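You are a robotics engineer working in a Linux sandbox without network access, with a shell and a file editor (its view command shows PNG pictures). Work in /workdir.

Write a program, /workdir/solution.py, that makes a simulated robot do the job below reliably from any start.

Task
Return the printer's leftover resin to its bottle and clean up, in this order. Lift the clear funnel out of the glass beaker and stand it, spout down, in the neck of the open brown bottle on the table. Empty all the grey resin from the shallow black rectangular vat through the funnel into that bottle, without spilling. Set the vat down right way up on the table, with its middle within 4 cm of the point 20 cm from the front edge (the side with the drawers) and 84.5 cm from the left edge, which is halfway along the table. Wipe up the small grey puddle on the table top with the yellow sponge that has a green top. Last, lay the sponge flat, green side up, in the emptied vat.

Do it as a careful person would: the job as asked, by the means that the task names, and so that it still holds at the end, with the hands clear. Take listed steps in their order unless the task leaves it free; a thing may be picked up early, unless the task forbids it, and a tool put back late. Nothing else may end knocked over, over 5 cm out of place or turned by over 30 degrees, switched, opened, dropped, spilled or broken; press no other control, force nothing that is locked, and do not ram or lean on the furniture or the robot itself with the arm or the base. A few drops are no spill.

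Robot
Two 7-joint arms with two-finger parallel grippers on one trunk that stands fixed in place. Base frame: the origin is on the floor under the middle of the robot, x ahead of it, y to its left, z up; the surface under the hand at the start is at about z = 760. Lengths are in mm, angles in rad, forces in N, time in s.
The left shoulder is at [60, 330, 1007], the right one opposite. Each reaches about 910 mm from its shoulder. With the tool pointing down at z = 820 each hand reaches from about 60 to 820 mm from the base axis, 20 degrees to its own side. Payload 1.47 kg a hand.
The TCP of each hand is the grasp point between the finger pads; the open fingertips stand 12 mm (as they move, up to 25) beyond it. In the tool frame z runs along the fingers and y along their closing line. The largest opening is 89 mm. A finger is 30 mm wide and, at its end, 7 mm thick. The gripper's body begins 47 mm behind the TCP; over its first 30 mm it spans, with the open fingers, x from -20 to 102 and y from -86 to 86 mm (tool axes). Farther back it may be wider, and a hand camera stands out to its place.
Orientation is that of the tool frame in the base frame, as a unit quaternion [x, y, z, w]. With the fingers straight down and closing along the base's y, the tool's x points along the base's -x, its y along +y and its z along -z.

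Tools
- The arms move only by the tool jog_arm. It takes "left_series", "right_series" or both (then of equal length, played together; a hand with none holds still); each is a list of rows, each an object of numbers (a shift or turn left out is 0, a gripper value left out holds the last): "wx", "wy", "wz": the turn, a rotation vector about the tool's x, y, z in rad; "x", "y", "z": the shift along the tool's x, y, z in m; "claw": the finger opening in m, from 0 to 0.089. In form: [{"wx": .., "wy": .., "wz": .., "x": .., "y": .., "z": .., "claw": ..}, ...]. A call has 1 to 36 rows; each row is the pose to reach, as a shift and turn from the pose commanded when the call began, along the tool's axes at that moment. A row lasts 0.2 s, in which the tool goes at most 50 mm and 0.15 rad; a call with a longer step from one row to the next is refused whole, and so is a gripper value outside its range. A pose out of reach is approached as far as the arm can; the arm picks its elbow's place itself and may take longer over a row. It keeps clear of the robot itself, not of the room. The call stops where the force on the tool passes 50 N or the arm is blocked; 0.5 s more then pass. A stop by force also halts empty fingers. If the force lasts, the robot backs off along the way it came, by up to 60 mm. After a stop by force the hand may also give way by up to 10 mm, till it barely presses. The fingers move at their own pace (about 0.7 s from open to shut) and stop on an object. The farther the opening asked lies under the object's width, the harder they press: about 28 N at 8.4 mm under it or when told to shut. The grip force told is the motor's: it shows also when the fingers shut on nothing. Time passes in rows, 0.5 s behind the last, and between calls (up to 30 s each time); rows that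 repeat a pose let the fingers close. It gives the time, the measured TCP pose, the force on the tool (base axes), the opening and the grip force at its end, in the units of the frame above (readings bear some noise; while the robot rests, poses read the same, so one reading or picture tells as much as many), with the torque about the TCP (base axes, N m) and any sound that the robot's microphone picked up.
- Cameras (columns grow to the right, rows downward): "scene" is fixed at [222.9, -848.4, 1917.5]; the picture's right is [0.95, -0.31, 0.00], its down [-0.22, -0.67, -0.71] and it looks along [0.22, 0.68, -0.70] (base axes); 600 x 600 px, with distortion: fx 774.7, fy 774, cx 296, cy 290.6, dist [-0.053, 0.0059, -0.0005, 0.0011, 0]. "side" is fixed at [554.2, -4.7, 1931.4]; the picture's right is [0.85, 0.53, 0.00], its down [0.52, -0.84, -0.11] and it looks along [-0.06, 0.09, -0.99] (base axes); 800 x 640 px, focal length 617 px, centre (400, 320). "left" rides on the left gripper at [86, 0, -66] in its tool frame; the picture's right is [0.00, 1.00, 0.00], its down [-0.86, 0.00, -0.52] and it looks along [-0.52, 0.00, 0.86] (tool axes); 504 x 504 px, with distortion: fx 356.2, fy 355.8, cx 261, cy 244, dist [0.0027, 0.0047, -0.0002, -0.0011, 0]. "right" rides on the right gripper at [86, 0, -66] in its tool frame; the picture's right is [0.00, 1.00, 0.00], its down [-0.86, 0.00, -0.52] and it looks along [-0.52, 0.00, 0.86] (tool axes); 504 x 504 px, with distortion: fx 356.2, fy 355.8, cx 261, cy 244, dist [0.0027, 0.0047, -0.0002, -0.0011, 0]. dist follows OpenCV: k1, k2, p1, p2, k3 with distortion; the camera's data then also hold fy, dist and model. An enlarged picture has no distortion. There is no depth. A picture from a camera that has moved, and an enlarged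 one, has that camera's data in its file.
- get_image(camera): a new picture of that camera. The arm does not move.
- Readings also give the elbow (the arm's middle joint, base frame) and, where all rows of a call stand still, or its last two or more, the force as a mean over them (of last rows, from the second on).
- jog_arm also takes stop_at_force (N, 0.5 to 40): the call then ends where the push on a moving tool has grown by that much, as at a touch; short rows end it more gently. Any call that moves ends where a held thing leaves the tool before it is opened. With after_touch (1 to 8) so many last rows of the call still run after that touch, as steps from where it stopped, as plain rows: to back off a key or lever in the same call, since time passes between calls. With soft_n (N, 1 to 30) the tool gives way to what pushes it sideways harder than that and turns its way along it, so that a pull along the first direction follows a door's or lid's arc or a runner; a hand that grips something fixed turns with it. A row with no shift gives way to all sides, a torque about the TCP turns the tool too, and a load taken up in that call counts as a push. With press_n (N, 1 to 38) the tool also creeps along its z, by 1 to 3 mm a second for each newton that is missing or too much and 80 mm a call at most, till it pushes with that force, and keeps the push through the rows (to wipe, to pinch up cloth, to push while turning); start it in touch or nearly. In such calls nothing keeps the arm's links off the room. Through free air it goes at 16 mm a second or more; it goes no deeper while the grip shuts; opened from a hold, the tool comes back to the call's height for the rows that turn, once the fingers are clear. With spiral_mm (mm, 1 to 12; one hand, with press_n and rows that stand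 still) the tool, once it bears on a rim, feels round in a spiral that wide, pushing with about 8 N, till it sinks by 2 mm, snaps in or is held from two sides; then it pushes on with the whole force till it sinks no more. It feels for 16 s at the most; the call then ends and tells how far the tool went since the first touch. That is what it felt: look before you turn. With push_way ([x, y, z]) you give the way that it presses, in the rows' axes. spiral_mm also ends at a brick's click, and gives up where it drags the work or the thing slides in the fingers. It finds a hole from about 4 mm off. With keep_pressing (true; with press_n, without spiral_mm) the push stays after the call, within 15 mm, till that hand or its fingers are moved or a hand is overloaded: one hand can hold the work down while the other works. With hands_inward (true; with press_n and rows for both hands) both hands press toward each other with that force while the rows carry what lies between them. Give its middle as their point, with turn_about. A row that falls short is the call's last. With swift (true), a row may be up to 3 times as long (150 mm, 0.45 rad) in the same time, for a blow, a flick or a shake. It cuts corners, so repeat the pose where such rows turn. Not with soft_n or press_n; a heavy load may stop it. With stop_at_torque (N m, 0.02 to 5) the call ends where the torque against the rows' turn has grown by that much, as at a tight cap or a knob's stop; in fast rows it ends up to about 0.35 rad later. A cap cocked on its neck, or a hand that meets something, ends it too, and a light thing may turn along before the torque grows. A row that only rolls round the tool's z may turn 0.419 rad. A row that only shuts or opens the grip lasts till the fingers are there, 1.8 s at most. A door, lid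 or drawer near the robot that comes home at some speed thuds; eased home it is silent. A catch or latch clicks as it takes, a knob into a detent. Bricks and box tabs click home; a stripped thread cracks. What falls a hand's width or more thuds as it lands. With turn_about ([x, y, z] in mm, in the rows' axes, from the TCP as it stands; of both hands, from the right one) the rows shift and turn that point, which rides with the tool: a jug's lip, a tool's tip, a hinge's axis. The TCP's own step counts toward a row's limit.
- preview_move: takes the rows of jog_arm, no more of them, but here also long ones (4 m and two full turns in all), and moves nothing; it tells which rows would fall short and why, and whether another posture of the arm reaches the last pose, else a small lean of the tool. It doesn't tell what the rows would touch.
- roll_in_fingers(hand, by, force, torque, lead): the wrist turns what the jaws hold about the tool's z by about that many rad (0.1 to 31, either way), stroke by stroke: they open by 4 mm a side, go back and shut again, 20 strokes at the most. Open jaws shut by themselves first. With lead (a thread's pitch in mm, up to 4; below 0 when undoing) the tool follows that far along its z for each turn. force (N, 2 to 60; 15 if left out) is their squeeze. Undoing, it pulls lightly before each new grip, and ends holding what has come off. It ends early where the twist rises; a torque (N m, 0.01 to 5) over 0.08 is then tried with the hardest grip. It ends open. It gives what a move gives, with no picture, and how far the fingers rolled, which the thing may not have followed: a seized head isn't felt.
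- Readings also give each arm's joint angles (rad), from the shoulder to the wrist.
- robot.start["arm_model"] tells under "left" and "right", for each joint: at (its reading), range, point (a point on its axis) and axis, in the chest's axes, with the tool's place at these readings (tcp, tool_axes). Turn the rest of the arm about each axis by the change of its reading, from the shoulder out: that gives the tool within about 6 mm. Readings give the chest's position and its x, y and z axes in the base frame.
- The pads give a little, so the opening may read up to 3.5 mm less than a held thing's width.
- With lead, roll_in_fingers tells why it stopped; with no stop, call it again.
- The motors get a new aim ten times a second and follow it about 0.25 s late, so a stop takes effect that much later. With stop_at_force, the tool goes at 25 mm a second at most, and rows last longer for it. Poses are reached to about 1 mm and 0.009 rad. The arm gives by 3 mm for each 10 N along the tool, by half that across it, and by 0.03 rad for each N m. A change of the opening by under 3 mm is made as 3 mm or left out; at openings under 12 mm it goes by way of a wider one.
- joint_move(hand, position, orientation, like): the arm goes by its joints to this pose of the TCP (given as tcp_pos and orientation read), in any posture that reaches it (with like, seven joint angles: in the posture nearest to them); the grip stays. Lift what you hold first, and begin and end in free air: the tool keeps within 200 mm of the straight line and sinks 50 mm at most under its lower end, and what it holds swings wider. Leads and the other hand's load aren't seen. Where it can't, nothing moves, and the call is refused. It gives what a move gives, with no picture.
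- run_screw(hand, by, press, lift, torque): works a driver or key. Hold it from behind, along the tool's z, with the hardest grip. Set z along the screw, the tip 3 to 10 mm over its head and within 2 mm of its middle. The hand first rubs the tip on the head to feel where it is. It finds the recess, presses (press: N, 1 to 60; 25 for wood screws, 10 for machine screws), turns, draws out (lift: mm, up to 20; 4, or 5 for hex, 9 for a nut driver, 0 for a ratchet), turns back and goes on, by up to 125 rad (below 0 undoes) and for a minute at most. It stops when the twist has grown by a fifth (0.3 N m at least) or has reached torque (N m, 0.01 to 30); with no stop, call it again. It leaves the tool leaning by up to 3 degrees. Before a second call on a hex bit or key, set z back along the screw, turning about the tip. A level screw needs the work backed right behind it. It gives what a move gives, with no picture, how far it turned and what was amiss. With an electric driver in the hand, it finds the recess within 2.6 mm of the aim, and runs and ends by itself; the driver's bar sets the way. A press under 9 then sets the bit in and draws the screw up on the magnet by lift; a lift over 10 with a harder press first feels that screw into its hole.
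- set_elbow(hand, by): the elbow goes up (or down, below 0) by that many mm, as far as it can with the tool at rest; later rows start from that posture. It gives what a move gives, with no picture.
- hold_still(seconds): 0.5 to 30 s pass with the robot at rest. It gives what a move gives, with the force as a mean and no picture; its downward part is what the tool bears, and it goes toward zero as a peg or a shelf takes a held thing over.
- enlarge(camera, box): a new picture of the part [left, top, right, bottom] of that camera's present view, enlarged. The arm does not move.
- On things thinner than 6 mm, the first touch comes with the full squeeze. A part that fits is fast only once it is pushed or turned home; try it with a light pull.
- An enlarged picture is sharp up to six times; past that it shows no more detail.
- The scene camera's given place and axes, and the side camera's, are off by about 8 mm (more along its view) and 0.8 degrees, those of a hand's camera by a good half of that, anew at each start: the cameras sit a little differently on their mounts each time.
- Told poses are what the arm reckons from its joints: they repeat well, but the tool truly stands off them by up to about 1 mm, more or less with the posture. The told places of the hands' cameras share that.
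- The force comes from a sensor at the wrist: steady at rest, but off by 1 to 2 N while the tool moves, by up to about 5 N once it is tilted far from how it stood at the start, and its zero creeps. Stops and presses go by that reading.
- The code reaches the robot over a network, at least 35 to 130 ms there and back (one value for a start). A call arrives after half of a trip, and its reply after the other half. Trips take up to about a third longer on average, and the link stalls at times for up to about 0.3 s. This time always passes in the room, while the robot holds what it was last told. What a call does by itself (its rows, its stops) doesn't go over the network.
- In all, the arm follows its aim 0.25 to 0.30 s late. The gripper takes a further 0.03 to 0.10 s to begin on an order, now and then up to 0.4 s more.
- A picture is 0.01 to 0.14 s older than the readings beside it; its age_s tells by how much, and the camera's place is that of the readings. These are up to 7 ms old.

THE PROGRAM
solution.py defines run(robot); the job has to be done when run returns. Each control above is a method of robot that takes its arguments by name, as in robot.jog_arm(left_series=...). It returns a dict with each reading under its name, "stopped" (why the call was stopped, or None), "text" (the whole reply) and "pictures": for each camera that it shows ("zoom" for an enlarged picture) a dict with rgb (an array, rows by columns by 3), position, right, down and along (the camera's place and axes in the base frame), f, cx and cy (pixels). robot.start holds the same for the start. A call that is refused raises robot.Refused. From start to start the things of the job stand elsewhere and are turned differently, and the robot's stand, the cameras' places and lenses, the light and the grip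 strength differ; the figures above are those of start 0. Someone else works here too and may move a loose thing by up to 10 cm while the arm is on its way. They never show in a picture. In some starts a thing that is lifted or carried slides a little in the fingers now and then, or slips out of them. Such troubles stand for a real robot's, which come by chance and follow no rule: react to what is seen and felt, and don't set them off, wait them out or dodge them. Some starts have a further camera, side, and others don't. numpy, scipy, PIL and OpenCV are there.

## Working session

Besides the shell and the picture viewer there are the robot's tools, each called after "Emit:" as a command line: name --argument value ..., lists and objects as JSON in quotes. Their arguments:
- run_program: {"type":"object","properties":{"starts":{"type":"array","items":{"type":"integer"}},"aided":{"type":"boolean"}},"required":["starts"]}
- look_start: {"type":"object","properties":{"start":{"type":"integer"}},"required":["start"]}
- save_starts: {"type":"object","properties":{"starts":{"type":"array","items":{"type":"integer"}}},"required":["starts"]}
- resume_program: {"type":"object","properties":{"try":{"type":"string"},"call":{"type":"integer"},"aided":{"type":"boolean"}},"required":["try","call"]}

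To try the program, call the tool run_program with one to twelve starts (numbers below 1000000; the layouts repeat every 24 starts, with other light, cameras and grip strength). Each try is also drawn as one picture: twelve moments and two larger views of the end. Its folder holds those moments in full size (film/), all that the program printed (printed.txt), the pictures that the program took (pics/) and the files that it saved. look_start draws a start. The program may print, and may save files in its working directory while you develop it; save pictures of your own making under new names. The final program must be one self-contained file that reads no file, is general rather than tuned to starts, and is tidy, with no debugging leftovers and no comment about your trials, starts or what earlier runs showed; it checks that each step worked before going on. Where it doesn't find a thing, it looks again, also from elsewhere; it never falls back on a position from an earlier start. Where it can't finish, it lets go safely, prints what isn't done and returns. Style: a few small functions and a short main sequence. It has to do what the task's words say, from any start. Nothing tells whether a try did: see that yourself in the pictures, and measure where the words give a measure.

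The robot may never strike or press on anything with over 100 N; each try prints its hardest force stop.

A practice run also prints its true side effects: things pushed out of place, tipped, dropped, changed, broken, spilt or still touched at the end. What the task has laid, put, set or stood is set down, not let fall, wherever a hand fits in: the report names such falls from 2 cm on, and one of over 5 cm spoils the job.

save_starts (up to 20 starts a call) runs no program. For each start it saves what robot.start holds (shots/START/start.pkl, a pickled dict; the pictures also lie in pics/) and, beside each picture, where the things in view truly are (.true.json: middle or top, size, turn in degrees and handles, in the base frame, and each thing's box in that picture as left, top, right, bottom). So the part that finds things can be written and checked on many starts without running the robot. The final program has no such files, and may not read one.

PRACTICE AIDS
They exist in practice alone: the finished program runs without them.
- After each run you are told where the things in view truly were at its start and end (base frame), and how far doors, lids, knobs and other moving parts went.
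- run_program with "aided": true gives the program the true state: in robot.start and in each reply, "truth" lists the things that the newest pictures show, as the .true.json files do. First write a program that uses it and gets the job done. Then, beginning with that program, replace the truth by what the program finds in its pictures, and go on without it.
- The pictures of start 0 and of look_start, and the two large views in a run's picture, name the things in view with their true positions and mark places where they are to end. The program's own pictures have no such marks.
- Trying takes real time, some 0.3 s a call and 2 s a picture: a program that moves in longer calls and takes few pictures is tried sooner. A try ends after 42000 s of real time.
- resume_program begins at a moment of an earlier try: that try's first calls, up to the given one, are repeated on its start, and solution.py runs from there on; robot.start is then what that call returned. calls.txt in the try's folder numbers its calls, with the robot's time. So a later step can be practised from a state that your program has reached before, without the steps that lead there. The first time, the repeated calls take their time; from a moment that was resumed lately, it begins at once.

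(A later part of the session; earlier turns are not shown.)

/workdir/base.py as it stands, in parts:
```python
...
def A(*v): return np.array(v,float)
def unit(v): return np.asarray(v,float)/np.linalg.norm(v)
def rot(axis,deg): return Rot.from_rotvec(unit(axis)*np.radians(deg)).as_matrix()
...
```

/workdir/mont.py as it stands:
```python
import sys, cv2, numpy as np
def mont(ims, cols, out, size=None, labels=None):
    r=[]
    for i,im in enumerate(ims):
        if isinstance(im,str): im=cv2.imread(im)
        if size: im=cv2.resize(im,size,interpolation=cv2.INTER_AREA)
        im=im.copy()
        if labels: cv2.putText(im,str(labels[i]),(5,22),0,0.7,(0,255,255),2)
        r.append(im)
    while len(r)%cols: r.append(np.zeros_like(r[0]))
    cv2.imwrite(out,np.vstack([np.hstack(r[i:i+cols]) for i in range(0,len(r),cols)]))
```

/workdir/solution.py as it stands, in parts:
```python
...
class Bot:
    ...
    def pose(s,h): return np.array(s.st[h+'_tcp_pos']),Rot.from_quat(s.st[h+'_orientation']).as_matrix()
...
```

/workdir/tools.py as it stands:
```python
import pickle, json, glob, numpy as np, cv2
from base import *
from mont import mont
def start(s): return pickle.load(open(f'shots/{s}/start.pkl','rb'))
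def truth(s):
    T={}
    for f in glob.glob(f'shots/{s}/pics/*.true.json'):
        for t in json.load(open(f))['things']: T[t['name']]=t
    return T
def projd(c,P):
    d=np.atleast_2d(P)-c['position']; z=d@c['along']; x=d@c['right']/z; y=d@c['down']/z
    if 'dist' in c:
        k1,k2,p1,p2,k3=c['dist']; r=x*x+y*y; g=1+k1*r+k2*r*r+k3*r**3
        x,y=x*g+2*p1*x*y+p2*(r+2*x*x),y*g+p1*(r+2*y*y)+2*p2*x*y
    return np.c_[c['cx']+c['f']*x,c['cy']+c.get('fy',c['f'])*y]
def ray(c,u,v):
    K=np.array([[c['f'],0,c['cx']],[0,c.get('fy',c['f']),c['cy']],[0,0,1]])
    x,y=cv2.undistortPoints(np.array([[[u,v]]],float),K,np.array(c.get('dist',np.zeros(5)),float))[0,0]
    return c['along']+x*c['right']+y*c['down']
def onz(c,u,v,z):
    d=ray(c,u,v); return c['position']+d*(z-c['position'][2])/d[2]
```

Emit:
resume_program --try "007_start0" --call 96 --aided true

```text
start 0: the program ran to its end; ended at 221 s after 42 calls; force stops 0; side effects: none; picture: runs/008_start0/film.png
truly, at the start (base frame, mm): funnel middle [540.0, 245.0, 831.0], turned -90.0 degrees; resin vat middle [605.0, -210.0, 773.0], turned 143.0 degrees; grey resin bottle middle [723.0, 97.0, 844.0], turned 178.0 degrees; table top top [682.0, -137.0, 760.0], turned -90.0 degrees; sponge middle [381.0, 175.0, 776.0]; vat top [605.0, -210.0, 764.0], turned 143.0 degrees
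truly, at the end (base frame, mm): funnel middle [722.0, 92.0, 933.0], turned -92.0 degrees; resin bottle top [722.0, 97.0, 764.0], turned 178.0 degrees; resin vat middle [483.0, -138.0, 773.0], turned 180.0 degrees; grey resin bottle middle [722.0, 97.0, 844.0], turned 178.0 degrees; table top top [682.0, -137.0, 760.0], turned -90.0 degrees; sponge middle [481.0, -138.0, 778.0]; vat top [483.0, -138.0, 764.0], turned 180.0 degrees; middle table drawer middle [500.0, -137.0, 658.0], slid to 0.0 (shut 0.0, open 330.0); plastic scraper middle [662.0, -5.0, 765.0], turned -117.0 degrees; wash tub lid middle [615.0, -412.0, 852.0], turned -90.0 degrees; resin bottle cap middle [729.0, 11.0, 771.0], turned -90.0 degrees; spray trigger middle [721.0, -366.0, 924.0], turned to -0.0 degrees (shut 0.0, open 26.0); alcohol wash tub middle [615.0, -412.0, 802.0], turned -90.0 degrees; alcohol spray bottle middle [745.0, -380.0, 865.0], turned -30.0 degrees; lab beaker middle [538.0, 252.0, 807.0], turned -90.0 degrees; plate thumb screw middle [791.0, 89.0, 768.0], turned -90.0 degrees
truly, parts that move: spray trigger turns from 0 (shut) to 26 (open) degrees: -0 at the start, -0 to -0 on the way, -0 at the end; middle table drawer slides from 0 (shut) to 330 (open) mm: 0 at the start, 0 to 0 on the way, 0 at the end; lamp swing arm turns from 0 (shut) to 80 (open) degrees: 80 at the start, 80 to 80 on the way, 80 at the end; right vat clamp turns from 0 (shut) to 90 (open) degrees: 0 at the start, 0 to 0 on the way, 0 at the end; printer power switch slides from 0 (shut) to 9 (open) mm: -0 at the start, -0 to -0 on the way, -0 at the end; printer carriage slides from -88 (shut) to 55 (open) mm: -0 at the start, -0 to -0 on the way, -0 at the end; printer print button slides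 from 0 (shut) to 2 (open) mm: -0 at the start, -0 to -0 on the way, -0 at the end; printer clean button slides from 0 (shut) to 2 (open) mm: -0 at the start, -0 to -0 on the way, -0 at the end
0.1, -0.1, 2.9] T [0.01, 0.04, 0.0] q [ 0.41 -0.03  0.04  2.66 -0.    0.52  1.43]
50 t 166.4 p [380.7, 174.5, 796.5] w 51.3 g 6.6 F [0.0, -0.1, 3.3] T [0.03, 0.04, 0.0] q [ 0.41 -0.03  0.04  2.66 -0.    0.52  1.43]
46 t 167.4 p [380.5, 174.9, 796.9] w 48.1 g 7.7 F [0.2, 0.0, 3.6] T [0.02, 0.03, 0.0] q [ 0.41 -0.04  0.04  2.66 -0.    0.52  1.43]
lift t 169.2 p [381.1, 175.4, 857.6] w 47.3 g 5.6 F [0.1, -0.1, -0.5] T [0.01, 0.02, 0.0] q [ 0.41 -0.2   0.04  2.6   0.01  0.75  1.42]
{'name': 'sponge', 'centre': [381.0, 176.0, 833.0], 'corners': [[431.0, 194.0, 821.0], [379.0, 229.0, 821.0], [330.0, 158.0, 821.0], [382.0, 122.0, 821.0]], 'top_z': 851.0}
jmove [ 0.85 -0.22 -0.05  2.33 -0.04  0.87 -3.02] 0.0001 [0.86, -0.218, -0.063, 2.334, -0.037, 0.874, -3.021] 174.8
STOPPED stopped in row 10 (left hand): the force on the tool changed by as much as was asked; the commanded pose now lies on the row's line, as far along as the tool got
touch t 181.2 p [457.0, 122.7, 798.7] w 47.6 g 6.3 F [-0.3, -0.3, 2.3] T [0.03, 0.03, 0.0] q [ 0.45  0.21  0.04  2.33 -0.01  0.61  0.49]
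["left hand out of reach, approached as far as the arm can: row 11 (row 11: the arm would meet the robot's body; short by 2.0 mm and 0.0 rad)"]
wiped t 184.5 p [456.6, 16.9, 794.7] w 48.1 g 7.2 F [-0.3, 3.0, 5.4] T [0.09, 0.07, 0.0] q [ 0.28  0.4   0.4   2.09 -0.24  0.69  0.84]
{'name': 'sponge', 'centre': [455.0, 124.0, 834.0], 'corners': [[499.0, 93.0, 822.0], [499.0, 155.0, 822.0], [412.0, 156.0, 822.0], [412.0, 93.0, 822.0]], 'top_z': 852.0}
wiped t 192.5 p [457.2, -4.6, 794.7] w 48.1 g 6.9 F [-0.2, 3.4, 5.3] T [0.12, 0.01, 0.01] q [-0.19  0.68  0.98  1.99 -0.75  0.88  1.21]
short left [456.  -7. 860.] [454.8  -8.  856.8] []
{'name': 'sponge', 'centre': [456.0, 122.0, 837.0], 'corners': [[499.0, 90.0, 824.0], [500.0, 153.0, 824.0], [413.0, 153.0, 825.0], [412.0, 91.0, 824.0]], 'top_z': 854.0}
wiped t 200.8 p [457.2, -5.2, 794.9] w 48.1 g 7.1 F [0.4, 3.3, 5.0] T [0.09, 0.04, 0.01] q [-0.29  0.82  1.13  1.97 -0.92  0.99  1.31]
{'name': 'sponge', 'centre': [455.0, 124.0, 835.0], 'corners': [[498.0, 92.0, 823.0], [498.0, 155.0, 822.0], [412.0, 156.0, 822.0], [411.0, 93.0, 823.0]], 'top_z': 852.0}
STOPPED stopped in row 13 (left hand): the force on the tool changed by as much as was asked; the commanded pose now lies on the row's line, as far along as the tool got
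laid t 217.9 p [482.9, -139.2, 801.2] w 47.6 g 6.0 F [0.1, 0.0, 1.7] T [-0.02, 0.03, 0.01] q [ 0.14  1.08  1.08  1.42 -0.97  1.22  1.32]
```

```bash
cd /workdir; head -8 runs/008_start0/printed.txt | cut -c1-200; python3 -c "
from mont import *
mont([f'runs/008_start0/{n}.png' for n in 'g l w0 wa0 wb0 wb1 wb2 v0 v1'.split()],5,'v/a.png',(390,390))"
```

```text
[455.85527677  53.0350461  760.        ] [427.98228804  72.01221719 760.        ] [482.97756628  34.56898444 760.        ]
at t 162.2 p [380.3, 175.0, 795.0] w 88.7 g 0.0 F [0.3, 0.2, -0.3] T [-0.04, 0.04, 0.01] q [ 0.41 -0.03  0.04  2.66 -0.    0.52  1.43]
64 t 163.3 p [380.3, 174.9, 795.4] w 64.1 g 0.3 F [0.4, -0.1, 0.0] T [-0.01, 0.05, 0.01] q [ 0.41 -0.03  0.04  2.66 -0.    0.52  1.43]
58 t 164.3 p [380.3, 174.7, 796.1] w 58.3 g 3.5 F [0.2, -0.2, 1.9] T [0.01, 0.03, 0.0] q [ 0.41 -0.03  0.04  2.66 -0.    0.52  1.43]
54 t 165.3 p [380.4, 174.6, 796.1] w 55.1 g 5.0 F [0.1, -0.1, 2.9] T [0.01, 0.04, 0.0] q [ 0.41 -0.03  0.04  2.66 -0.    0.52  1.43]
50 t 166.4 p [380.7, 174.5, 796.5] w 51.3 g 6.6 F [0.0, -0.1, 3.3] T [0.03, 0.04, 0.0] q [ 0.41 -0.03  0.04  2.66 -0.    0.52  1.43]
46 t 167.4 p [380.5, 174.9, 796.9] w 48.1 g 7.7 F [0.2, 0.0, 3.6] T [0.02, 0.03, 0.0] q [ 0.41 -0.04  0.04  2.66 -0.    0.52  1.43]
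lift t 169.2 p [381.1, 175.4, 857.6] w 47.3 g 5.6 F [0.1, -0.1, -0.5] T [0.01, 0.02, 0.0] q [ 0.41 -0.2   0.04  2.6   0.01  0.75  1.42]
```

View /workdir/v/a.png

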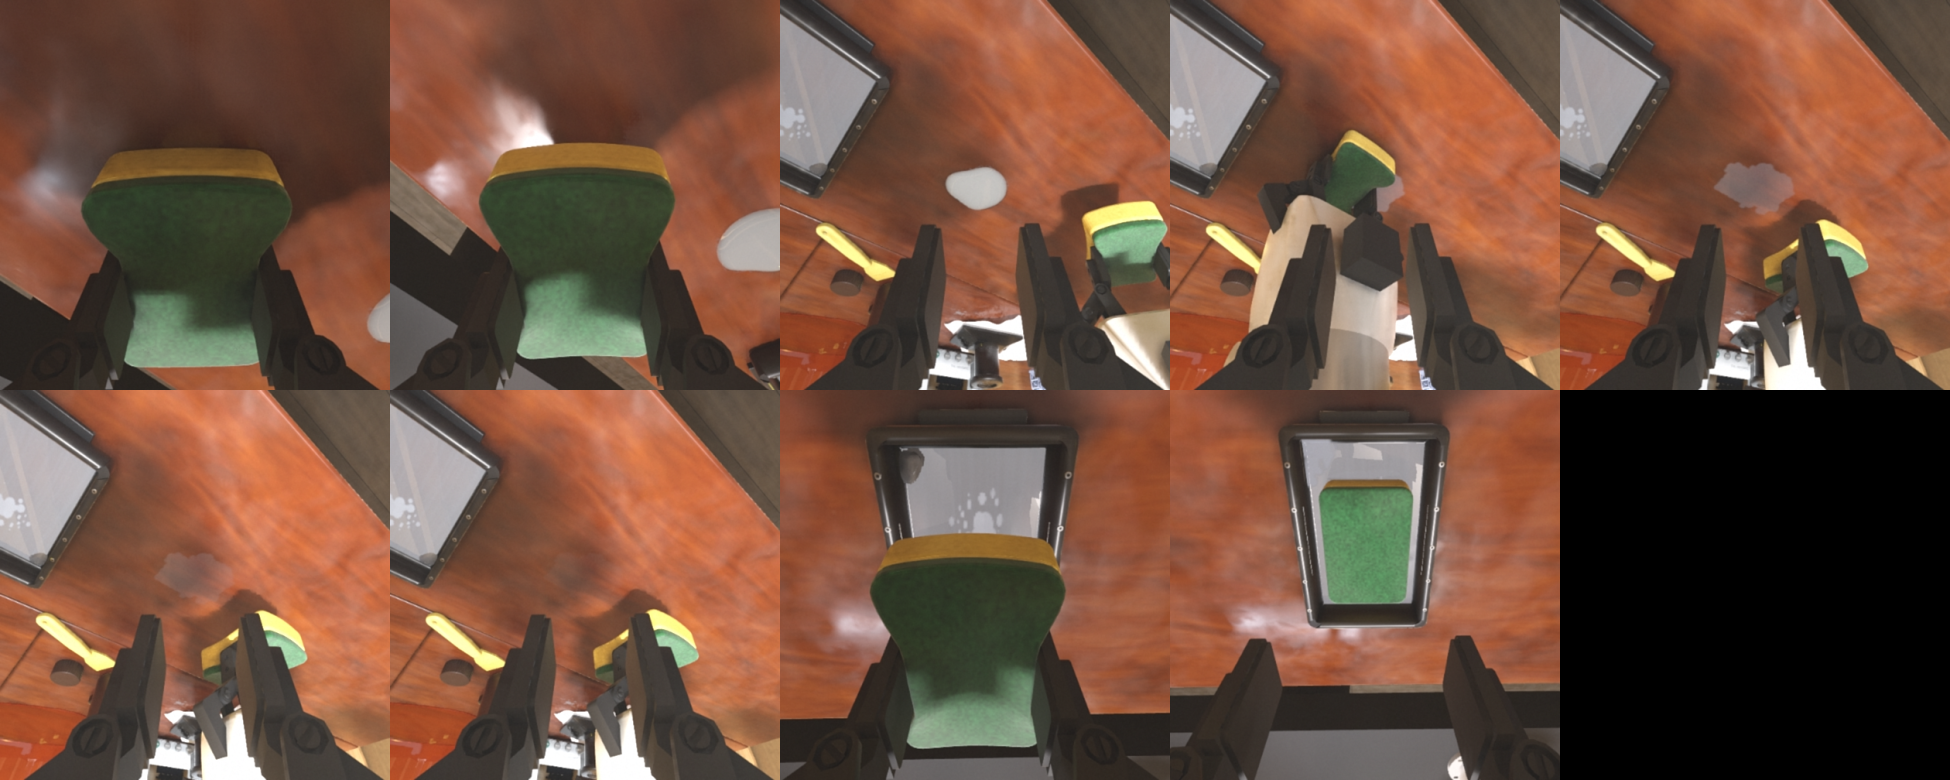

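```bash
cd /workdir; cat > reach.py <<'E'
from tools import *
SH={'left':A(60,330,1007),'right':A(60,-330,1007)}
def slack(h,p,R):
    t=R[:,2]; w=p-247*t-SH[h]; ax=w@t
    return 649-np.hypot(ax,np.linalg.norm(w-ax*t)-76)
def hd(v): return np.degrees(np.arctan2(v[1],v[0]))
def cands(c,yaw,bot,leans=(45,),be=47,short=False,same=False):
    out=[]
    for h in SH:
      for k in ((0,1,2,3) if short else (0,2)):
        al,ac=(75,47) if k%2==0 else (47,75)
        for s in (1,-1):
          for ph in leans:
            for cs in ((1,-1) if same else (1,)):
              Rg=rot(Y,180-ph); t=Rg[:,2]
              G=A(0,-s*(ac+4),8+15*np.sin(np.radians(ph)))-t*24.5
              Rv=rot(Z,yaw+90*k); g=c*A(1,1,0)+Z*760+Rv@G
              rel=(yaw+90*k-hd(g-SH[h])+180)%360-180
              s0=slack(h,g+Z*60,Rv@Rg)
              L=A(al,s*cs*ac,26); d=rot(Z,s*cs*be)@X; sp=1e9
              for th in range(0,86,12):
                T=rot(np.cross(Z,d),th); p=bot*A(1,1,0)+Z*(989+27*np.cos(np.radians(th))); q=p
                for _ in range(4):
                    Rw=rot(Z,hd(q-SH[h])-hd(T@t))@T; q=p+Rw@(G-L)
                sp=min(sp,slack(h,q,Rw@Rg))
              out.append((min(s0,sp),h,k%2,s,ph,cs,round(rel),round(yaw+90*k+180)%360-180,round(s0),round(sp)))
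    return out
if __name__=='__main__':
  for s in range(24):
    T=truth(s); c=A(*T['resin vat']['centre']); b=A(*T['grey resin bottle']['centre'])
    o=[x for x in cands(c,T['resin vat']['yaw'],b,short=True,same=True) if abs(x[6])<100]
    f=lambda L: sorted(L,reverse=True)[0][1:] if L else None
    print(s,f([x for x in o if x[2]==0 and x[5]==1 and x[1]=='right']),f([x for x in o if x[2]==0 and x[5]==1 and x[1]=='left']),'short',f([x for x in o if x[2]==1 and x[5]==1]))
E
python3 reach.py
```

```text
0 ('right', 0, 1, 45, 1, -47, -37, 311, -22) ('left', 0, 1, 45, 1, 12, -37, 115, 56) short ('left', 1, 1, 45, 1, -83, -127, 37, -5)
1 ('right', 0, -1, 45, 1, -40, -18, 248, -16) ('left', 0, -1, 45, 1, 21, -18, 167, -39) short ('right', 1, 1, 45, 1, 60, 72, 159, -78)
2 ('right', 0, -1, 45, 1, 89, 108, 261, -44) ('left', 0, 1, 45, 1, -21, -72, 242, 139) short ('left', 1, -1, 45, 1, 64, 18, 197, 79)
3 ('right', 0, 1, 45, 1, 10, 21, 450, 31) ('left', 0, -1, 45, 1, 73, 21, 137, 168) short ('left', 1, 1, 45, 1, -11, -69, 242, 108)
4 ('right', 0, -1, 45, 1, -3, 21, 359, -59) ('left', 0, -1, 45, 1, 65, 21, 122, 107) short ('left', 1, 1, 45, 1, -19, -69, 205, 46)
5 ('right', 0, -1, 45, 1, 82, 94, 282, -41) ('left', 0, 1, 45, 1, -34, -86, 170, 85) short ('left', 1, -1, 45, 1, 51, 4, 165, 24)
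6 ('right', 0, 1, 45, 1, 4, 20, 383, -21) ('left', 0, -1, 45, 1, 64, 20, 165, 147) short ('left', 1, 1, 45, 1, -19, -70, 248, 87)
7 ('right', 0, 1, 45, 1, 34, 44, 381, 27) ('left', 0, 1, 45, 1, -87, -136, 76, 166) short ('left', 1, -1, 45, 1, -2, -46, 209, 106)
8 ('right', 0, 1, 45, 1, -23, -12, 416, 15) ('left', 0, -1, 45, 1, 34, -12, 191, 142) short ('left', 1, 1, 45, 1, -50, -102, 186, 81)
9 ('right', 0, -1, 45, 1, 80, 99, 256, -92) ('left', 0, -1, 45, 1, -41, -81, 136, 65) short ('left', 1, 1, 45, 1, 58, 9, 57, 4)
10 ('right', 0, 1, 45, 1, -75, -62, 264, -22) ('left', 0, 1, 45, 1, -12, -62, 150, 56) short ('left', 1, -1, 45, 1, 74, 28, 77, -5)
11 ('right', 0, -1, 45, 1, 59, 78, 331, -41) ('left', 0, 1, 45, 1, -55, -102, 161, 119) short ('left', 1, 1, 45, 1, 40, -12, 109, 58)
12 ('right', 0, -1, 45, 1, -43, -21, 281, -48) ('left', 0, 1, 45, 1, 28, -21, 133, 70) short ('left', 1, 1, 45, 1, -64, -111, 138, 8)
13 ('right', 0, 1, 45, 1, -9, -3, 418, 0) ('left', 0, -1, 45, 1, 45, -3, 144, -65) short ('right', 1, 1, 45, 1, 79, 87, 173, -62)
14 ('right', 0, 1, 45, 1, 23, 31, 376, -22) ('left', 0, -1, 45, 1, 81, 31, 67, 56) short ('left', 1, -1, 45, 1, -17, -59, 153, -5)
15 ('right', 0, 1, 45, 1, 78, 90, 214, 81) ('left', 0, 1, 45, 1, -38, -90, 188, 201) short ('left', 1, -1, 45, 1, 46, 0, 195, 142)
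16 ('right', 0, 1, 45, 1, 94, 108, 156, 60) ('left', 0, 1, 45, 1, -19, -72, 201, 193) short ('left', 1, -1, 45, 1, 66, 18, 150, 133)
17 ('right', 0, 1, 45, 1, -18, -5, 426, -1) ('left', 0, 1, 45, 1, 48, -5, 115, 112) short ('left', 1, 1, 45, 1, -43, -95, 216, 51)
18 ('right', 0, -1, 45, 1, -10, 8, 446, 27) ('left', 0, -1, 45, 1, 60, 8, 126, 162) short ('left', 1, 1, 45, 1, -24, -82, 197, 102)
19 ('right', 0, 1, 45, 1, 88, 92, 135, 2) ('left', 0, 1, 45, 1, -36, -88, 101, 40) short ('left', 1, -1, 45, 1, 49, 2, 103, -22)
20 ('right', 0, 1, 45, 1, 86, 101, 224, 49) ('left', 0, 1, 45, 1, -23, -79, 230, 118) short ('left', 1, -1, 45, 1, 62, 11, 191, 57)
21 ('right', 0, 1, 45, 1, 80, 93, 228, 29) ('left', 0, 1, 45, 1, -33, -87, 206, 166) short ('left', 1, -1, 45, 1, 51, 3, 197, 106)
22 ('right', 0, 1, 45, 1, -5, 12, 439, -6) ('left', 0, -1, 45, 1, 60, 12, 206, 155) short ('left', 1, -1, 45, 1, -36, -78, 181, 95)
23 ('right', 0, 1, 45, 1, 1, 18, 370, -58) ('left', 0, -1, 45, 1, 61, 18, 171, 111) short ('left', 1, 1, 45, 1, -23, -72, 245, 50)
```

```bash
cd /workdir; cat > g.py <<'E'
from tools import *
ims=[]
for s,h,pl in ((12,'right','xz'),(5,'right','xz'),(8,'right','xz'),(2,'right','yz'),(27,'right','yz')):
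    d=start(s); c=d['pictures']['scene']; p=A(*d[h+'_tcp_pos']); R=Rot.from_quat(d[h+'_orientation']).as_matrix()
    a,z=np.meshgrid(np.arange(-130,150,.75),np.arange(-330,50,.75))
    P=p+a[...,None]*R[:,0 if pl=='xz' else 1]+z[...,None]*R[:,2]
    U=projd(c,P.reshape(-1,3)).reshape(*a.shape,2).astype('float32')
    im=cv2.remap(c['rgb'][...,::-1],U,None,cv2.INTER_CUBIC).copy()
    for x in range(-100,150,50): cv2.line(im,(int((x+130)/.75),0),(int((x+130)/.75),999),(0,255,0) if x else (0,0,255),1)
    for x in range(-300,50,50): cv2.line(im,(0,int((x+330)/.75)),(999,int((x+330)/.75)),(0,255,0) if x else (0,0,255),1)
    ims.append(im); print(R.T@unit(p-c['position']))
cv2.imwrite('v/a.png',np.hstack(ims))
E
python3 g.py
```

```text
[ 0.21658639 -0.83743141  0.50179575]
[0.06061173 0.85084616 0.5219071 ]
[-0.14175114  0.92765158  0.34549843]
[ 0.8018117  -0.27713996  0.52942558]
[ 0.71339988 -0.3335845   0.61626455]
```

View /workdir/v/a.png

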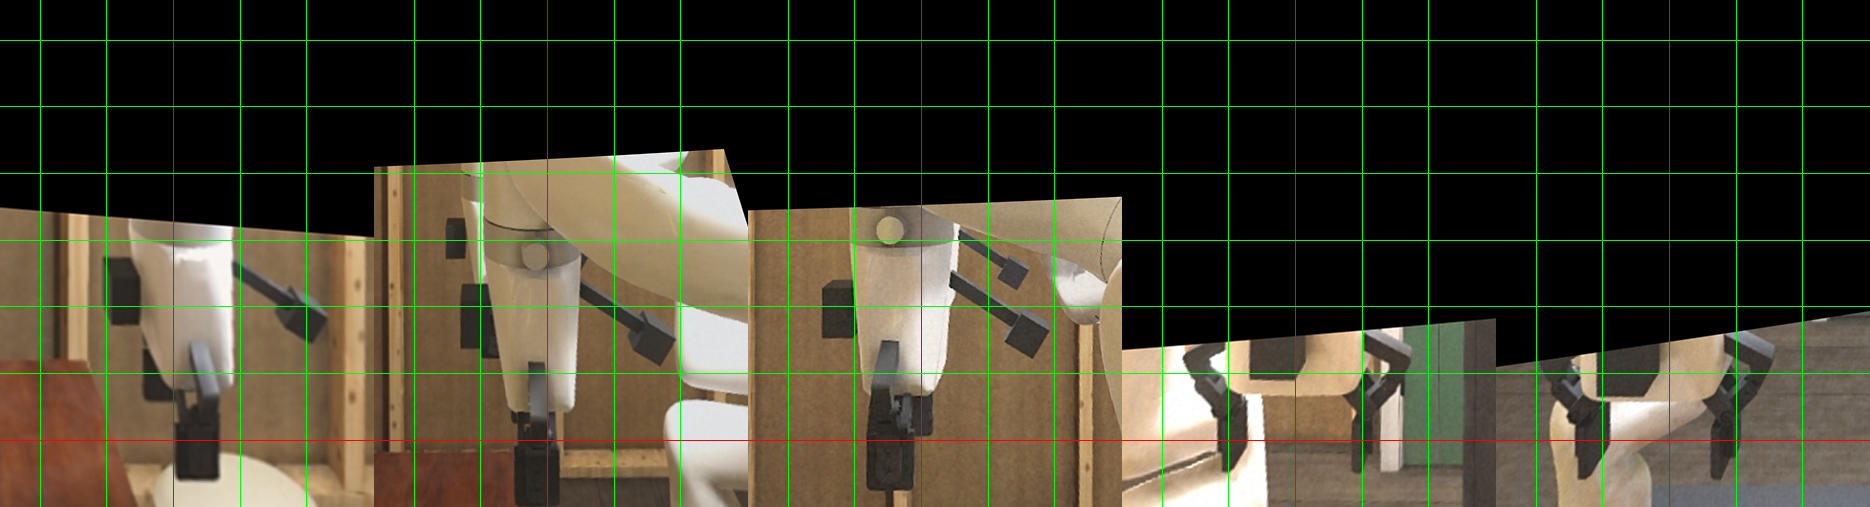

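```bash
cd /workdir; cat > aided.py <<'E'
import itertools, pickle
import cv2
import numpy as np
from scipy.spatial.transform import Rotation

X, Y, Z = np.eye(3)
TABLE = 760.0
SHOULDER = {"left": np.array([60, 330, 1007.0]), "right": np.array([60, -330, 1007.0])}
inv = np.linalg.inv
norm = np.linalg.norm

def shift(*v):
    T = np.eye(4); T[:3, 3] = np.hstack(v); return T
def turn(axis, degrees):
    T = np.eye(4); T[:3, :3] = Rotation.from_rotvec(axis / norm(axis) * degrees, degrees=True).as_matrix(); return T
def place(T): return T[:3, 3]
def apply(T, P): return np.asarray(P) @ T[:3, :3].T + T[:3, 3]
def heading(v): return np.degrees(np.arctan2(v[1], v[0]))
def wrap(a): return (a + 180) % 360 - 180
def rotvec(T): return Rotation.from_matrix(T[:3, :3]).as_rotvec()
def leaning(lean): return turn(Y, -lean) @ turn(X, 180)
def between(A, B, step, swing):
    w = rotvec(inv(A) @ B)
    n = int(max(1, np.ceil(norm(place(B) - place(A)) / step), np.ceil(np.degrees(norm(w)) / swing)))
    out = []
    for s in np.linspace(0, 1, n + 1)[1:]:
        T = shift(s * (place(B) - place(A))) @ A
        T[:3, :3] = A[:3, :3] @ Rotation.from_rotvec(s * w).as_matrix()
        out.append(T)
    return out

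N = [0]; TR = {}
class Arm:
    def __init__(self, robot, side):
        self.robot, self.side, self.shoulder = robot, side, SHOULDER[side]
        self.read(robot.start)
    def read(self, reply):
        s = self.side
        self.pose = shift(reply[s + "_tcp_pos"])
        self.pose[:3, :3] = Rotation.from_quat(reply[s + "_orientation"]).as_matrix()
        self.width, self.force, self.joints = reply[s + "_width"], np.array(reply[s + "_ft_force"]), reply[s + "_joint angles"]
        self.reply = reply
    def rows(self, poses, claw=None):
        rows = []
        for T in poses:
            D = inv(self.pose) @ T
            rows.append(dict(zip(("x", "y", "z", "wx", "wy", "wz"), np.r_[place(D) / 1000, rotvec(D)].tolist())))
            if claw is not None: rows[-1]["claw"] = claw / 1000
        return {self.side + "_series": rows}
    def follow(self, poses, claw=None, **options):
        for i in range(0, len(poses), 34):
            part = poses[i:i + 34]
            self.read(self.robot.jog_arm(**self.rows(part + part[-1:] * 2, claw), **options))
            r = self.reply
            extra = [l for l in r['text'].split('\n') if not l.startswith(('left_', 'right_', 'chest', 'time'))]
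            print(' ', self.side[0], r['time'], np.round(place(self.pose)), 'err', round(norm(place(self.pose) - place(part[-1])), 1), round(np.degrees(norm(rotvec(inv(self.pose) @ part[-1]))), 1), 'w', self.width, r[self.side + '_grasp_force'], 'F', self.force, 'q', np.round(self.joints, 1), extra or '')
            if r["stopped"]: return False
        return True
    def move(self, T, step=35, swing=7, **options):
        return self.follow(between(self.pose, T, step, swing), **options)
    def grip(self, opening):
        self.follow([self.pose], claw=opening)
    def facing(self, point, lean, roll=0):
        return shift(point) @ turn(Z, heading(np.array(point) - self.shoulder)) @ leaning(lean) @ turn(Z, roll)
    def slack(self, T):
        wrist = apply(inv(T), self.shoulder) + 247 * Z
        return 649 - np.hypot(wrist[2], norm(wrist[:2]) - 76)
    def park(self):
        p = place(self.pose)
        if p[2] < 1040: self.move(shift(0, 0, 1050 - p[2]) @ self.pose)
        self.move(self.facing(self.shoulder + [260, 0, 70], 20))
    def look(self, tag):
        o = self.robot.get_image(camera=self.side); p = o["pictures"][self.side]
        t = {a['name']: a for a in o.get('truth', [])}
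        for k in ('funnel', 'resin vat', 'grey resin bottle', 'sponge'):
            if k in t:
                if k in TR and norm(np.array(TR[k]['centre']) - t[k]['centre']) > 3: print('   truth', k, t[k]['centre'], t[k].get('yaw'), t[k].get('tilt'))
        TR.update(t)
        N[0] += 1; print('look', N[0], tag)
        pickle.dump(dict(pic=p, truth=t, pose=self.pose, side=self.side, width=self.width), open(f'd{N[0]:02d}_{tag}.pkl', 'wb'))
        return p
    def view(self, point, lean, distance, roll=0):
        T = self.facing(point, lean, roll)
        return T @ shift(-np.array([86, 0, -66]) - distance * np.array([-.518, 0, .856]))

HAND = np.array([(0, 62, -58, 25), (0, -62, -58, 25), (0, 0, -85, 50), (0, 0, -130, 56), (0, 0, -190, 50), (0, 0, -247, 90), (90, 0, -80, 24)], float)
def clearance(T, posts):
    P = apply(T, HAND[:, :3])
    return min((np.hypot(np.maximum(0, norm(P[:, :2] - c[:2], axis=1) - r), np.maximum(0, P[:, 2] - c[2])) - HAND[:, 3]).min() for c, r in posts)

def t_funnel():
    t = TR['funnel']; c = np.array(t['centre']) - 4.5 * turn(Z, t['yaw'])[:3, 0]; return c + 43 * Z
def t_bottle(): return np.array(TR['grey resin bottle']['centre']) + 84 * Z
def t_vat():
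    t = TR['resin vat']; return shift(t['centre'][:2], TABLE) @ turn(Z, t['yaw'])
def t_sponge():
    c = np.array(TR['sponge']['corners']); e = max((c[1] - c[0], c[2] - c[1]), key=lambda v: norm(v[:2]))
    return shift(TR['sponge']['centre'][:2], TABLE) @ turn(Z, heading(e))

def funnel_grip(arm, rim, roll):
    return shift(rim) @ turn(Z, heading(rim - arm.shoulder)) @ shift(-42, 0, 0) @ leaning(31) @ turn(Z, roll) @ shift(0, 0, -9)

def pour_pose(arm, grip, corner, tilt, rim):
    way = turn(Z, 47 * np.sign(corner[1]))[:3, 0]
    tipped = turn(np.cross(Z, way), tilt) @ shift(-corner - 10 * Z) @ grip
    above = rim + Z * (12 + 12 * np.cos(np.radians(tilt)))
    T = shift(above)
    for _ in range(4):
        T = shift(above) @ turn(Z, heading(place(T) - arm.shoulder) - heading(tipped[:3, 2])) @ tipped
    return T

def vat_plans(arms, vat, rim, posts):
    plans = []
    for arm, k, side, lean in itertools.product(arms, range(4), (1, -1), (30, 40, 50)):
        along, across = (75, 47) if k % 2 == 0 else (47, 75)
        frame = vat @ turn(Z, 90 * k)
        grip = shift(0, side * (across + 4), 9 + 15 * np.sin(np.radians(lean))) @ leaning(lean) @ shift(0, 0, -24.5)
        corner = np.array([along + 5, side * (across + 5), 0])
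        T = frame @ grip
        off = abs(wrap(heading(frame[:3, 0]) - heading(place(T) - arm.shoulder)))
        if off > 90: continue
        slack = min(arm.slack(P) for P in [shift(0, 0, 80) @ T] + [pour_pose(arm, grip, corner, a, rim) for a in range(0, 91, 15)])
        gap = min(clearance(shift(0, 0, z) @ T, posts) for z in (0, 80))
        cost = off + 40 * (k % 2) + lean + 5 * max(0, 50 - slack) + 5 * max(0, 50 - gap)
        plans.append((cost, arm, k, grip, corner, (arm.side, k, side, lean, round(off), round(slack), round(gap))))
    return sorted(plans, key=lambda p: p[0])

def run(robot):
    arms = left, right = Arm(robot, "left"), Arm(robot, "right")
    TR.update({a['name']: a for a in robot.start['truth']})
    pickle.dump(robot.start, open('start.pkl', 'wb'))
    for arm in arms:
        arm.move(arm.facing(arm.shoulder + [260, -np.sign(arm.shoulder[1]) * 60, 130], 20, 0), swing=8)
    left.move(left.facing((330, 560, 1150), 35)); left.look('corner')
    left.move(left.facing((440, 180, 1130), 45)); left.look('survey'); left.park()
    right.move(right.facing((370, -130, 1100), 45)); right.look('survey'); right.park()
    top = np.array(TR['table top']['top']); goal = top + [-200, 0, 0]; puddle = top + [-226, 190, 0]
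    # funnel
    neck = t_bottle(); beaker = t_funnel()
    arm = max(arms, key=lambda a: min(a.slack(funnel_grip(a, neck + 100 * Z, 90)), 30) + (a is left))
    roll = -90 if arm is left else 90
    arm.move(arm.view(neck, 55, 230)); arm.look('bottle'); neck = t_bottle()
    for _ in range(3):
        rim = t_funnel(); G = funnel_grip(arm, rim, roll)
        arm.move(shift(0, 0, 130) @ G @ shift(0, 0, -60), claw=32)
        arm.move(G @ shift(0, 0, -60)); arm.look('funnel_hover')
        if norm(t_funnel() - rim) < 3: break
    arm.move(G, step=4, stop_at_force=5); arm.look('funnel_at'); arm.grip(0)
    arm.move(shift(0, 0, 30) @ G, step=6); arm.look('funnel_held')
    arm.move(shift(0, 0, 160) @ G, step=15); arm.look('funnel_held')
    for _ in range(3):
        neck = t_bottle()
        arm.move(funnel_grip(arm, neck + 105 * Z, roll), step=15); arm.look('funnel_over')
        if norm(t_bottle() - neck) < 3: break
    arm.move(funnel_grip(arm, neck + 58 * Z, roll), step=4, stop_at_force=4); arm.look('funnel_in')
    arm.move(funnel_grip(arm, neck + 44 * Z, roll), step=1, stop_at_force=2.5); arm.grip(26)
    arm.move(arm.pose @ shift(0, 0, -65), step=10); arm.look('funnel_left'); rim = t_funnel()
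    arm.park()
    # vat
    posts = [(rim, 44), (beaker - 19 * Z, 38)]
    for _ in range(3):
        vat = t_vat()
        plans = vat_plans(arms, vat, rim, posts); print([(round(p[0]), p[-1]) for p in plans[:3]])
        _, arm, k, grip, corner, _ = plans[0]
        G = vat @ turn(Z, 90 * k) @ grip
        arm.move(shift(0, 0, 170) @ G @ shift(0, 0, -70), claw=32); arm.look('vat_far')
        arm.move(shift(0, 0, 30) @ G @ shift(0, 0, -50)); arm.look('vat_hover')
        if norm(place(t_vat()) - place(vat)) < 3: break
        arm.park()
    arm.move(shift(0, 0, 25) @ G, step=10); arm.move(G, step=3, stop_at_force=6); arm.look('vat_at'); arm.grip(0)
    arm.move(shift(0, 0, 15) @ G, step=2); arm.look('vat_held')
    arm.move(shift(0, 0, 80) @ G, step=6); arm.look('vat_held')
    P0 = pour_pose(arm, grip, corner, 0, rim)
    beside = P0 @ inv(grip) @ shift(10, -np.sign(corner[1]) * 65, 10) @ grip
    mid = shift(goal + 240 * Z); mid[:3, :3] = (P0 @ inv(grip))[:3, :3]
    arm.move(mid @ grip, step=10, swing=2.5); arm.look('vat_held')
    arm.move(beside, step=10, swing=2.5); arm.look('vat_beside'); rim = t_funnel()
    arm.move(pour_pose(arm, grip, corner, 0, rim), step=8); arm.look('pour0')
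    last = 0
    for tilt, n in ((15, 12), (30, 34), (45, 34), (65, 25), (88, 25)):
        arm.follow([pour_pose(arm, grip, corner, a, rim) for a in np.linspace(last, tilt, n + 1)[1:]]); last = tilt
        arm.look(f'pour{tilt}')
    robot.hold_still(seconds=8); arm.look('pour_end')
    arm.follow([pour_pose(arm, grip, corner, a, rim) for a in np.linspace(last, 0, 33)[1:]]); arm.look('poured')
    down = shift(goal) @ turn(Z, heading(goal - arm.shoulder)) @ grip
    arm.move(shift(0, 0, 240) @ down, step=15, swing=3); arm.look('vat_back')
    arm.move(shift(0, 0, 8) @ down, step=15); arm.move(shift(0, 0, -6) @ down, step=1, stop_at_force=5); arm.grip(28)
    arm.move(shift(0, 0, 100) @ arm.pose, step=12); arm.look('vat_set'); vat = t_vat()
    arm.park()
    # sponge
    arm = left
    for _ in range(3):
        sponge = t_sponge()
        def cost(c):
            T = sponge @ turn(Z, c[0]) @ shift(0, 0, 13 + 15 * np.sin(np.radians(abs(c[1])))) @ leaning(c[1]) @ shift(0, 0, -23)
            off = abs(wrap(heading((sponge @ turn(Z, c[0]))[:3, 0]) - heading(place(T) - arm.shoulder)))
            gap = min(clearance(shift(0, 0, z) @ T, posts) for z in (0, 60, 120))
            return off * .5 + 10 * max(0, off - 160) + abs(c[1]) + 8 * max(0, 25 - gap), T, c, off, gap
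        _, G, *info = min(map(cost, itertools.product((0, 180), (0, 20, 35, -20))), key=lambda c: c[0]); print(info)
        arm.move(shift(0, 0, 240) @ G, claw=82); arm.look('sponge_far')
        arm.move(shift(0, 0, 90) @ G); arm.look('sponge_hover')
        if norm(place(t_sponge()) - place(sponge)) < 3: break
        arm.park()
    arm.move(shift(0, 0, 2) @ G, step=5, stop_at_force=6); arm.look('sponge_at'); arm.grip(44)
    arm.move(shift(0, 0, 40) @ G, step=8); arm.look('sponge_held')
    arm.move(shift(0, 0, 220) @ G); arm.look('sponge_held')
    grip = inv(sponge @ turn(Z, info[0][0])) @ G
    S = shift(puddle) @ turn(Z, -90) @ grip
    arm.move(shift(0, 0, 220) @ arm.facing(puddle, 0)); arm.move(shift(0, 0, 120) @ S); arm.look('puddle')
    arm.move(shift(0, 0, 12) @ S); arm.move(shift(0, 0, -10) @ S, step=1.5, stop_at_force=3)
    S = arm.pose; way = (S[:3, :3].T @ -Z).tolist()
    arm.follow([shift(-50 * np.sin(a), 0, 0) @ S for a in np.linspace(0, 6 * np.pi, 67)[1:]], press_n=6, push_way=way)
    arm.look('sponge_held')
    arm.move(shift(0, 60, 120) @ S); arm.look('wiped')
    k = min((0, 180), key=lambda k: abs(wrap(heading(vat[:3, 0]) + k - heading(place(vat) - arm.shoulder))))
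    L = vat @ turn(Z, k) @ shift(0, 0, 4) @ grip
    arm.move(shift(0, 0, 120) @ L); arm.look('sponge_over')
    arm.move(shift(0, 0, 12) @ L, step=5, stop_at_force=5); arm.move(shift(0, 0, -8) @ L, step=1.5, stop_at_force=2.5); arm.grip(68)
    arm.move(shift(0, 0, 120) @ arm.pose, step=12); arm.look('end'); arm.park()
E
cp aided.py solution.py
```

```text
(no output)
```

Emit:
run_program --starts '[1,2]' --aided true

```text
start 1: the program ran to its end; ended at 235 s after 102 calls; force stops 0; side effects: none; picture: runs/009_start1/film.png
truly, at the start (base frame, mm): funnel middle [540.0, 296.0, 831.0], turned -90.0 degrees; resin vat middle [607.0, -162.0, 773.0], turned 162.0 degrees; grey resin bottle middle [783.0, -30.0, 844.0], turned 145.0 degrees; table top top [683.0, -86.0, 760.0], turned -90.0 degrees; sponge middle [684.0, 201.0, 776.0]; vat top [607.0, -162.0, 764.0], turned 162.0 degrees
truly, at the end (base frame, mm): funnel middle [780.0, -33.0, 933.0], turned -124.0 degrees; resin vat middle [482.0, -87.0, 773.0], turned 136.0 degrees; grey resin bottle middle [783.0, -30.0, 844.0], turned 145.0 degrees; table top top [683.0, -86.0, 760.0], turned -90.0 degrees; sponge middle [482.0, -88.0, 778.0]; vat top [482.0, -87.0, 764.0], turned 136.0 degrees; lab beaker middle [539.0, 301.0, 807.0], turned -91.0 degrees; wash tub lid middle [615.0, -362.0, 852.0], turned -90.0 degrees; alcohol wash tub middle [615.0, -362.0, 802.0], turned -90.0 degrees; spray trigger middle [721.0, -316.0, 924.0], turned to -0.0 degrees (shut 0.0, open 26.0)
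truly, parts that move: spray trigger turns from 0 (shut) to 26 (open) degrees: -0 at the start, -0 to -0 on the way, -0 at the end; right vat clamp turns from 0 (shut) to 90 (open) degrees: 0 at the start, 0 to 0 on the way, 0 at the end; printer power switch slides from 0 (shut) to 9 (open) mm: -0 at the start, -0 to -0 on the way, -0 at the end; easel back leg turns from 0 (shut) to 34 (open) degrees: -0 at the start, -0 to -0 on the way, -0 at the end; lamp swing arm turns from 0 (shut) to 80 (open) degrees: 80 at the start, 80 to 80 on the way, 80 at the end; printer print button slides from 0 (shut) to 2 (open) mm: -0 at the start, -0 to -0 on the way, -0 at the end; printer clean button slides from 0 (shut) to 2 (open) mm: -0 at the start, -0 to -0 on the way, -0 at the end
"]
  l 196.7 [458. 104. 803.] err 17.0 0.3 w 46.1 5.9 F [0.  0.4 2.5] q [-1.8 -0.3  2.3  2.3  0.4  0.7 -1.3] ["left joints allow a turn about the tool's z of: [1.92, -4.887]", "stopped in row 6 (left hand): the force on the tool changed by as much as was asked; the commanded pose now lies on the row's line, as far along as the tool got"]
  l 204.5 [469. 104. 798.] err 6.1 0.3 w 46.4 7.1 F [-3.4  0.5  6.1] q [-1.8 -0.4  2.3  2.2  0.5  0.7 -1.4] ["left joints allow a turn about the tool's z of: [1.92, -4.887]"]
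  l 212.0 [462. 104. 798.] err 6.4 0.5 w 46.4 7.1 F [3.7 0.1 5.7] q [-1.7 -0.4  2.2  2.3  0.5  0.7 -1.4] ["left joints allow a turn about the tool's z of: [1.92, -4.887]"]
   truth sponge [464.0, 103.0, 776.0] None None
look 35 sponge_held
  l 213.9 [456. 163. 920.] err 3.2 0.6 w 46.1 4.9 F [0.4 0.5 0.5] q [-1.4  0.2  1.9  2.3 -0.3  1.  -1. ] ["left joints allow a turn about the tool's z of: [2.618, -4.189]"]
   truth sponge [456.0, 162.0, 892.0] None None
look 36 wiped
  l 216.7 [482. -87. 920.] err 0.5 0.3 w 46.1 5.3 F [0.3 0.3 0.7] q [-1.6 -0.7  2.1  1.5  0.6  1.3 -0.4] ["left joints allow a turn about the tool's z of: [2.967, -3.665]"]
   truth sponge [482.0, -87.0, 892.0] None None
look 37 sponge_over
  l 222.3 [482. -87. 812.] err 0.6 0.5 w 46.1 5.5 F [0.4 0.4 0.7] q [-1.6 -0.8  2.2  1.7  0.8  1.  -0.4] ["left joints allow a turn about the tool's z of: [2.967, -3.665]"]
  l 224.4 [483. -88. 806.] err 14.0 0.5 w 46.1 5.8 F [0.4 0.3 2. ] q [-1.6 -0.9  2.2  1.6  0.8  1.  -0.4] ["left joints allow a turn about the tool's z of: [2.967, -3.665]", "stopped in row 8 (left hand): the force on the tool changed by as much as was asked; the commanded pose now lies on the row's line, as far along as the tool got"]
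  l 225.9 [483. -88. 805.] err 0.9 0.5 w 68.0 0.1 F [0.3 0.3 0.6] q [-1.7 -0.9  2.2  1.6  0.8  1.  -0.4] ["left joints allow a turn about the tool's z of: [2.967, -3.665]"]
  l 228.9 [482. -88. 925.] err 1.0 0.1 w 68.0 0.1 F [0.4 0.4 0.7] q [-1.6 -0.7  2.1  1.5  0.6  1.3 -0.4] ["left joints allow a turn about the tool's z of: [2.967, -3.665]"]
   truth sponge [482.0, -88.0, 778.0] None None
look 38 end
  l 230.9 [ 482.  -87. 1050.] err 0.5 0.1 w 68.0 0.0 F [0.1 0.6 0.7] q [-1.7 -0.6  2.1  1.2  0.6  1.6 -0.3] ["left joints allow a turn about the tool's z of: [2.967, -3.491]"]
  l 234.5 [ 318.  329. 1077.] err 2.1 0.2 w 68.0 0.0 F [0.1 0.1 0.8] q [-0.5 -1.1  0.3  2.6  0.4  1.3 -0.4] ["left joints allow a turn about the tool's z of: [4.538, -4.538]"]

start 2: the program ran to its end; ended at 240 s after 103 calls; force stops 0; side effects: none; picture: runs/009_start2/film.png
truly, at the start (base frame, mm): funnel middle [490.0, 295.0, 831.0], turned -90.0 degrees; resin bottle top [658.0, 220.0, 764.0], turned 98.0 degrees; resin vat middle [508.0, -155.0, 773.0], turned 108.0 degrees; grey resin bottle middle [658.0, 220.0, 844.0], turned 98.0 degrees; table top top [632.0, -87.0, 760.0], turned -90.0 degrees; sponge middle [520.0, 180.0, 776.0]; vat top [508.0, -155.0, 764.0], turned 108.0 degrees
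truly, at the end (base frame, mm): funnel middle [658.0, 219.0, 933.0], turned -116.0 degrees; resin vat middle [433.0, -88.0, 773.0], turned 131.0 degrees; grey resin bottle middle [660.0, 222.0, 844.0], turned 98.0 degrees; table top top [632.0, -87.0, 760.0], turned -90.0 degrees; sponge middle [433.0, -87.0, 778.0]; vat top [433.0, -88.0, 764.0], turned 131.0 degrees; lab beaker middle [490.0, 301.0, 807.0], turned -93.0 degrees; wash tub lid middle [565.0, -362.0, 852.0], turned -90.0 degrees; alcohol wash tub middle [565.0, -362.0, 802.0], turned -90.0 degrees; lamp swing arm middle [732.0, -320.0, 1241.0], turned to 80.0 degrees (shut 0.0, open 80.0)
truly, parts that move: spray trigger turns from 0 (shut) to 26 (open) degrees: -0 at the start, -0 to -0 on the way, -0 at the end; lamp swing arm turns from 0 (shut) to 80 (open) degrees: 80 at the start, 80 to 80 on the way, 80 at the end; right vat clamp turns from 0 (shut) to 90 (open) degrees: 0 at the start, 0 to 0 on the way, 0 at the end; printer print button slides from 0 (shut) to 2 (open) mm: -0 at the start, -0 to -0 on the way, -0 at the end; left table drawer slides from 0 (shut) to 330 (open) mm: 0 at the start, 0 to 0 on the way, 0 at the end; easel back leg turns from 0 (shut) to 34 (open) degrees: -0 at the start, -0 to -0 on the way, -0 at the end; printer power switch slides from 0 (shut) to 9 (open) mm: -0 at the start, -0 to -0 on the way, -0 at the end; printer clean button slides from 0 (shut) to 2 (open) mm: -0 at the start, -0 to -0 on the way, -0 at the end
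803.] err 16.8 0.5 w 46.4 6.3 F [ 0.2 -0.5  2.7] q [ 1.4  0.2 -0.8  2.4  0.2  0.6 -1.1] ["left joints allow a turn about the tool's z of: [1.92, -4.887]", "stopped in row 6 (left hand): the force on the tool changed by as much as was asked; the commanded pose now lies on the row's line, as far along as the tool got"]
  l 209.2 [418. 103. 797.] err 5.8 0.3 w 46.8 7.0 F [-3.6 -0.2  6.2] q [ 1.2  0.2 -0.7  2.4  0.2  0.6 -1.2] ["left joints allow a turn about the tool's z of: [1.92, -4.887]"]
  l 216.7 [410. 102. 798.] err 6.2 0.5 w 46.8 7.1 F [3.1 0.  5.6] q [ 1.2  0.2 -0.6  2.4  0.2  0.6 -1.1] ["left joints allow a turn about the tool's z of: [1.92, -4.712]"]
   truth sponge [413.0, 102.0, 776.0] None None
look 35 sponge_held
  l 218.7 [405. 164. 920.] err 3.8 0.4 w 46.0 5.2 F [0.  0.  0.2] q [ 1.1 -0.3 -0.6  2.4 -0.2  1.  -1. ] ["left joints allow a turn about the tool's z of: [2.793, -4.189]"]
   truth sponge [405.0, 164.0, 891.0] None None
look 36 wiped
  l 221.6 [433. -89. 920.] err 0.8 0.2 w 46.0 5.5 F [ 0.1 -0.1  0.4] q [ 1.3  0.4 -0.5  1.7  0.2  1.1 -0.1] ["left joints allow a turn about the tool's z of: [2.967, -3.665]"]
   truth sponge [433.0, -88.0, 892.0] None None
look 37 sponge_over
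  l 227.2 [432. -87. 812.] err 0.8 0.2 w 46.0 4.9 F [ 0.  -0.3  0.4] q [ 1.2  0.5 -0.4  1.8  0.3  0.8 -0.2] ["left joints allow a turn about the tool's z of: [3.665, -3.665]"]
  l 229.4 [433. -88. 806.] err 13.7 0.3 w 46.4 5.8 F [ 0.  -0.1  1.9] q [ 1.2  0.5 -0.4  1.8  0.3  0.8 -0.2] ["left joints allow a turn about the tool's z of: [3.665, -3.665]", "stopped in row 8 (left hand): the force on the tool changed by as much as was asked; the commanded pose now lies on the row's line, as far along as the tool got"]
  l 230.9 [433. -88. 806.] err 0.3 0.0 w 68.4 0.1 F [ 0.  -0.4  0.4] q [ 1.2  0.5 -0.4  1.8  0.3  0.8 -0.2] ["left joints allow a turn about the tool's z of: [3.665, -3.665]"]
  l 234.0 [433. -88. 926.] err 0.6 0.0 w 68.4 0.0 F [ 0.1 -0.1  0.3] q [ 1.2  0.4 -0.5  1.7  0.2  1.1 -0.1] ["left joints allow a turn about the tool's z of: [2.967, -3.665]"]
   truth sponge [433.0, -87.0, 778.0] None None
look 38 end
  l 236.1 [ 433.  -88. 1049.] err 0.9 0.0 w 68.4 0.1 F [-0.1 -0.1  0.4] q [ 1.3  0.3 -0.5  1.4  0.2  1.4 -0.1] ["left joints allow a turn about the tool's z of: [2.967, -3.491]"]
  l 239.8 [ 321.  329. 1078.] err 1.7 0.4 w 68.4 0.1 F [ 0.7 -0.5 -0.3] q [ 0.8 -1.2 -0.4  2.6 -0.6  1.5  0.6] ["left joints allow a turn about the tool's z of: [4.538, -4.538]"]
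```

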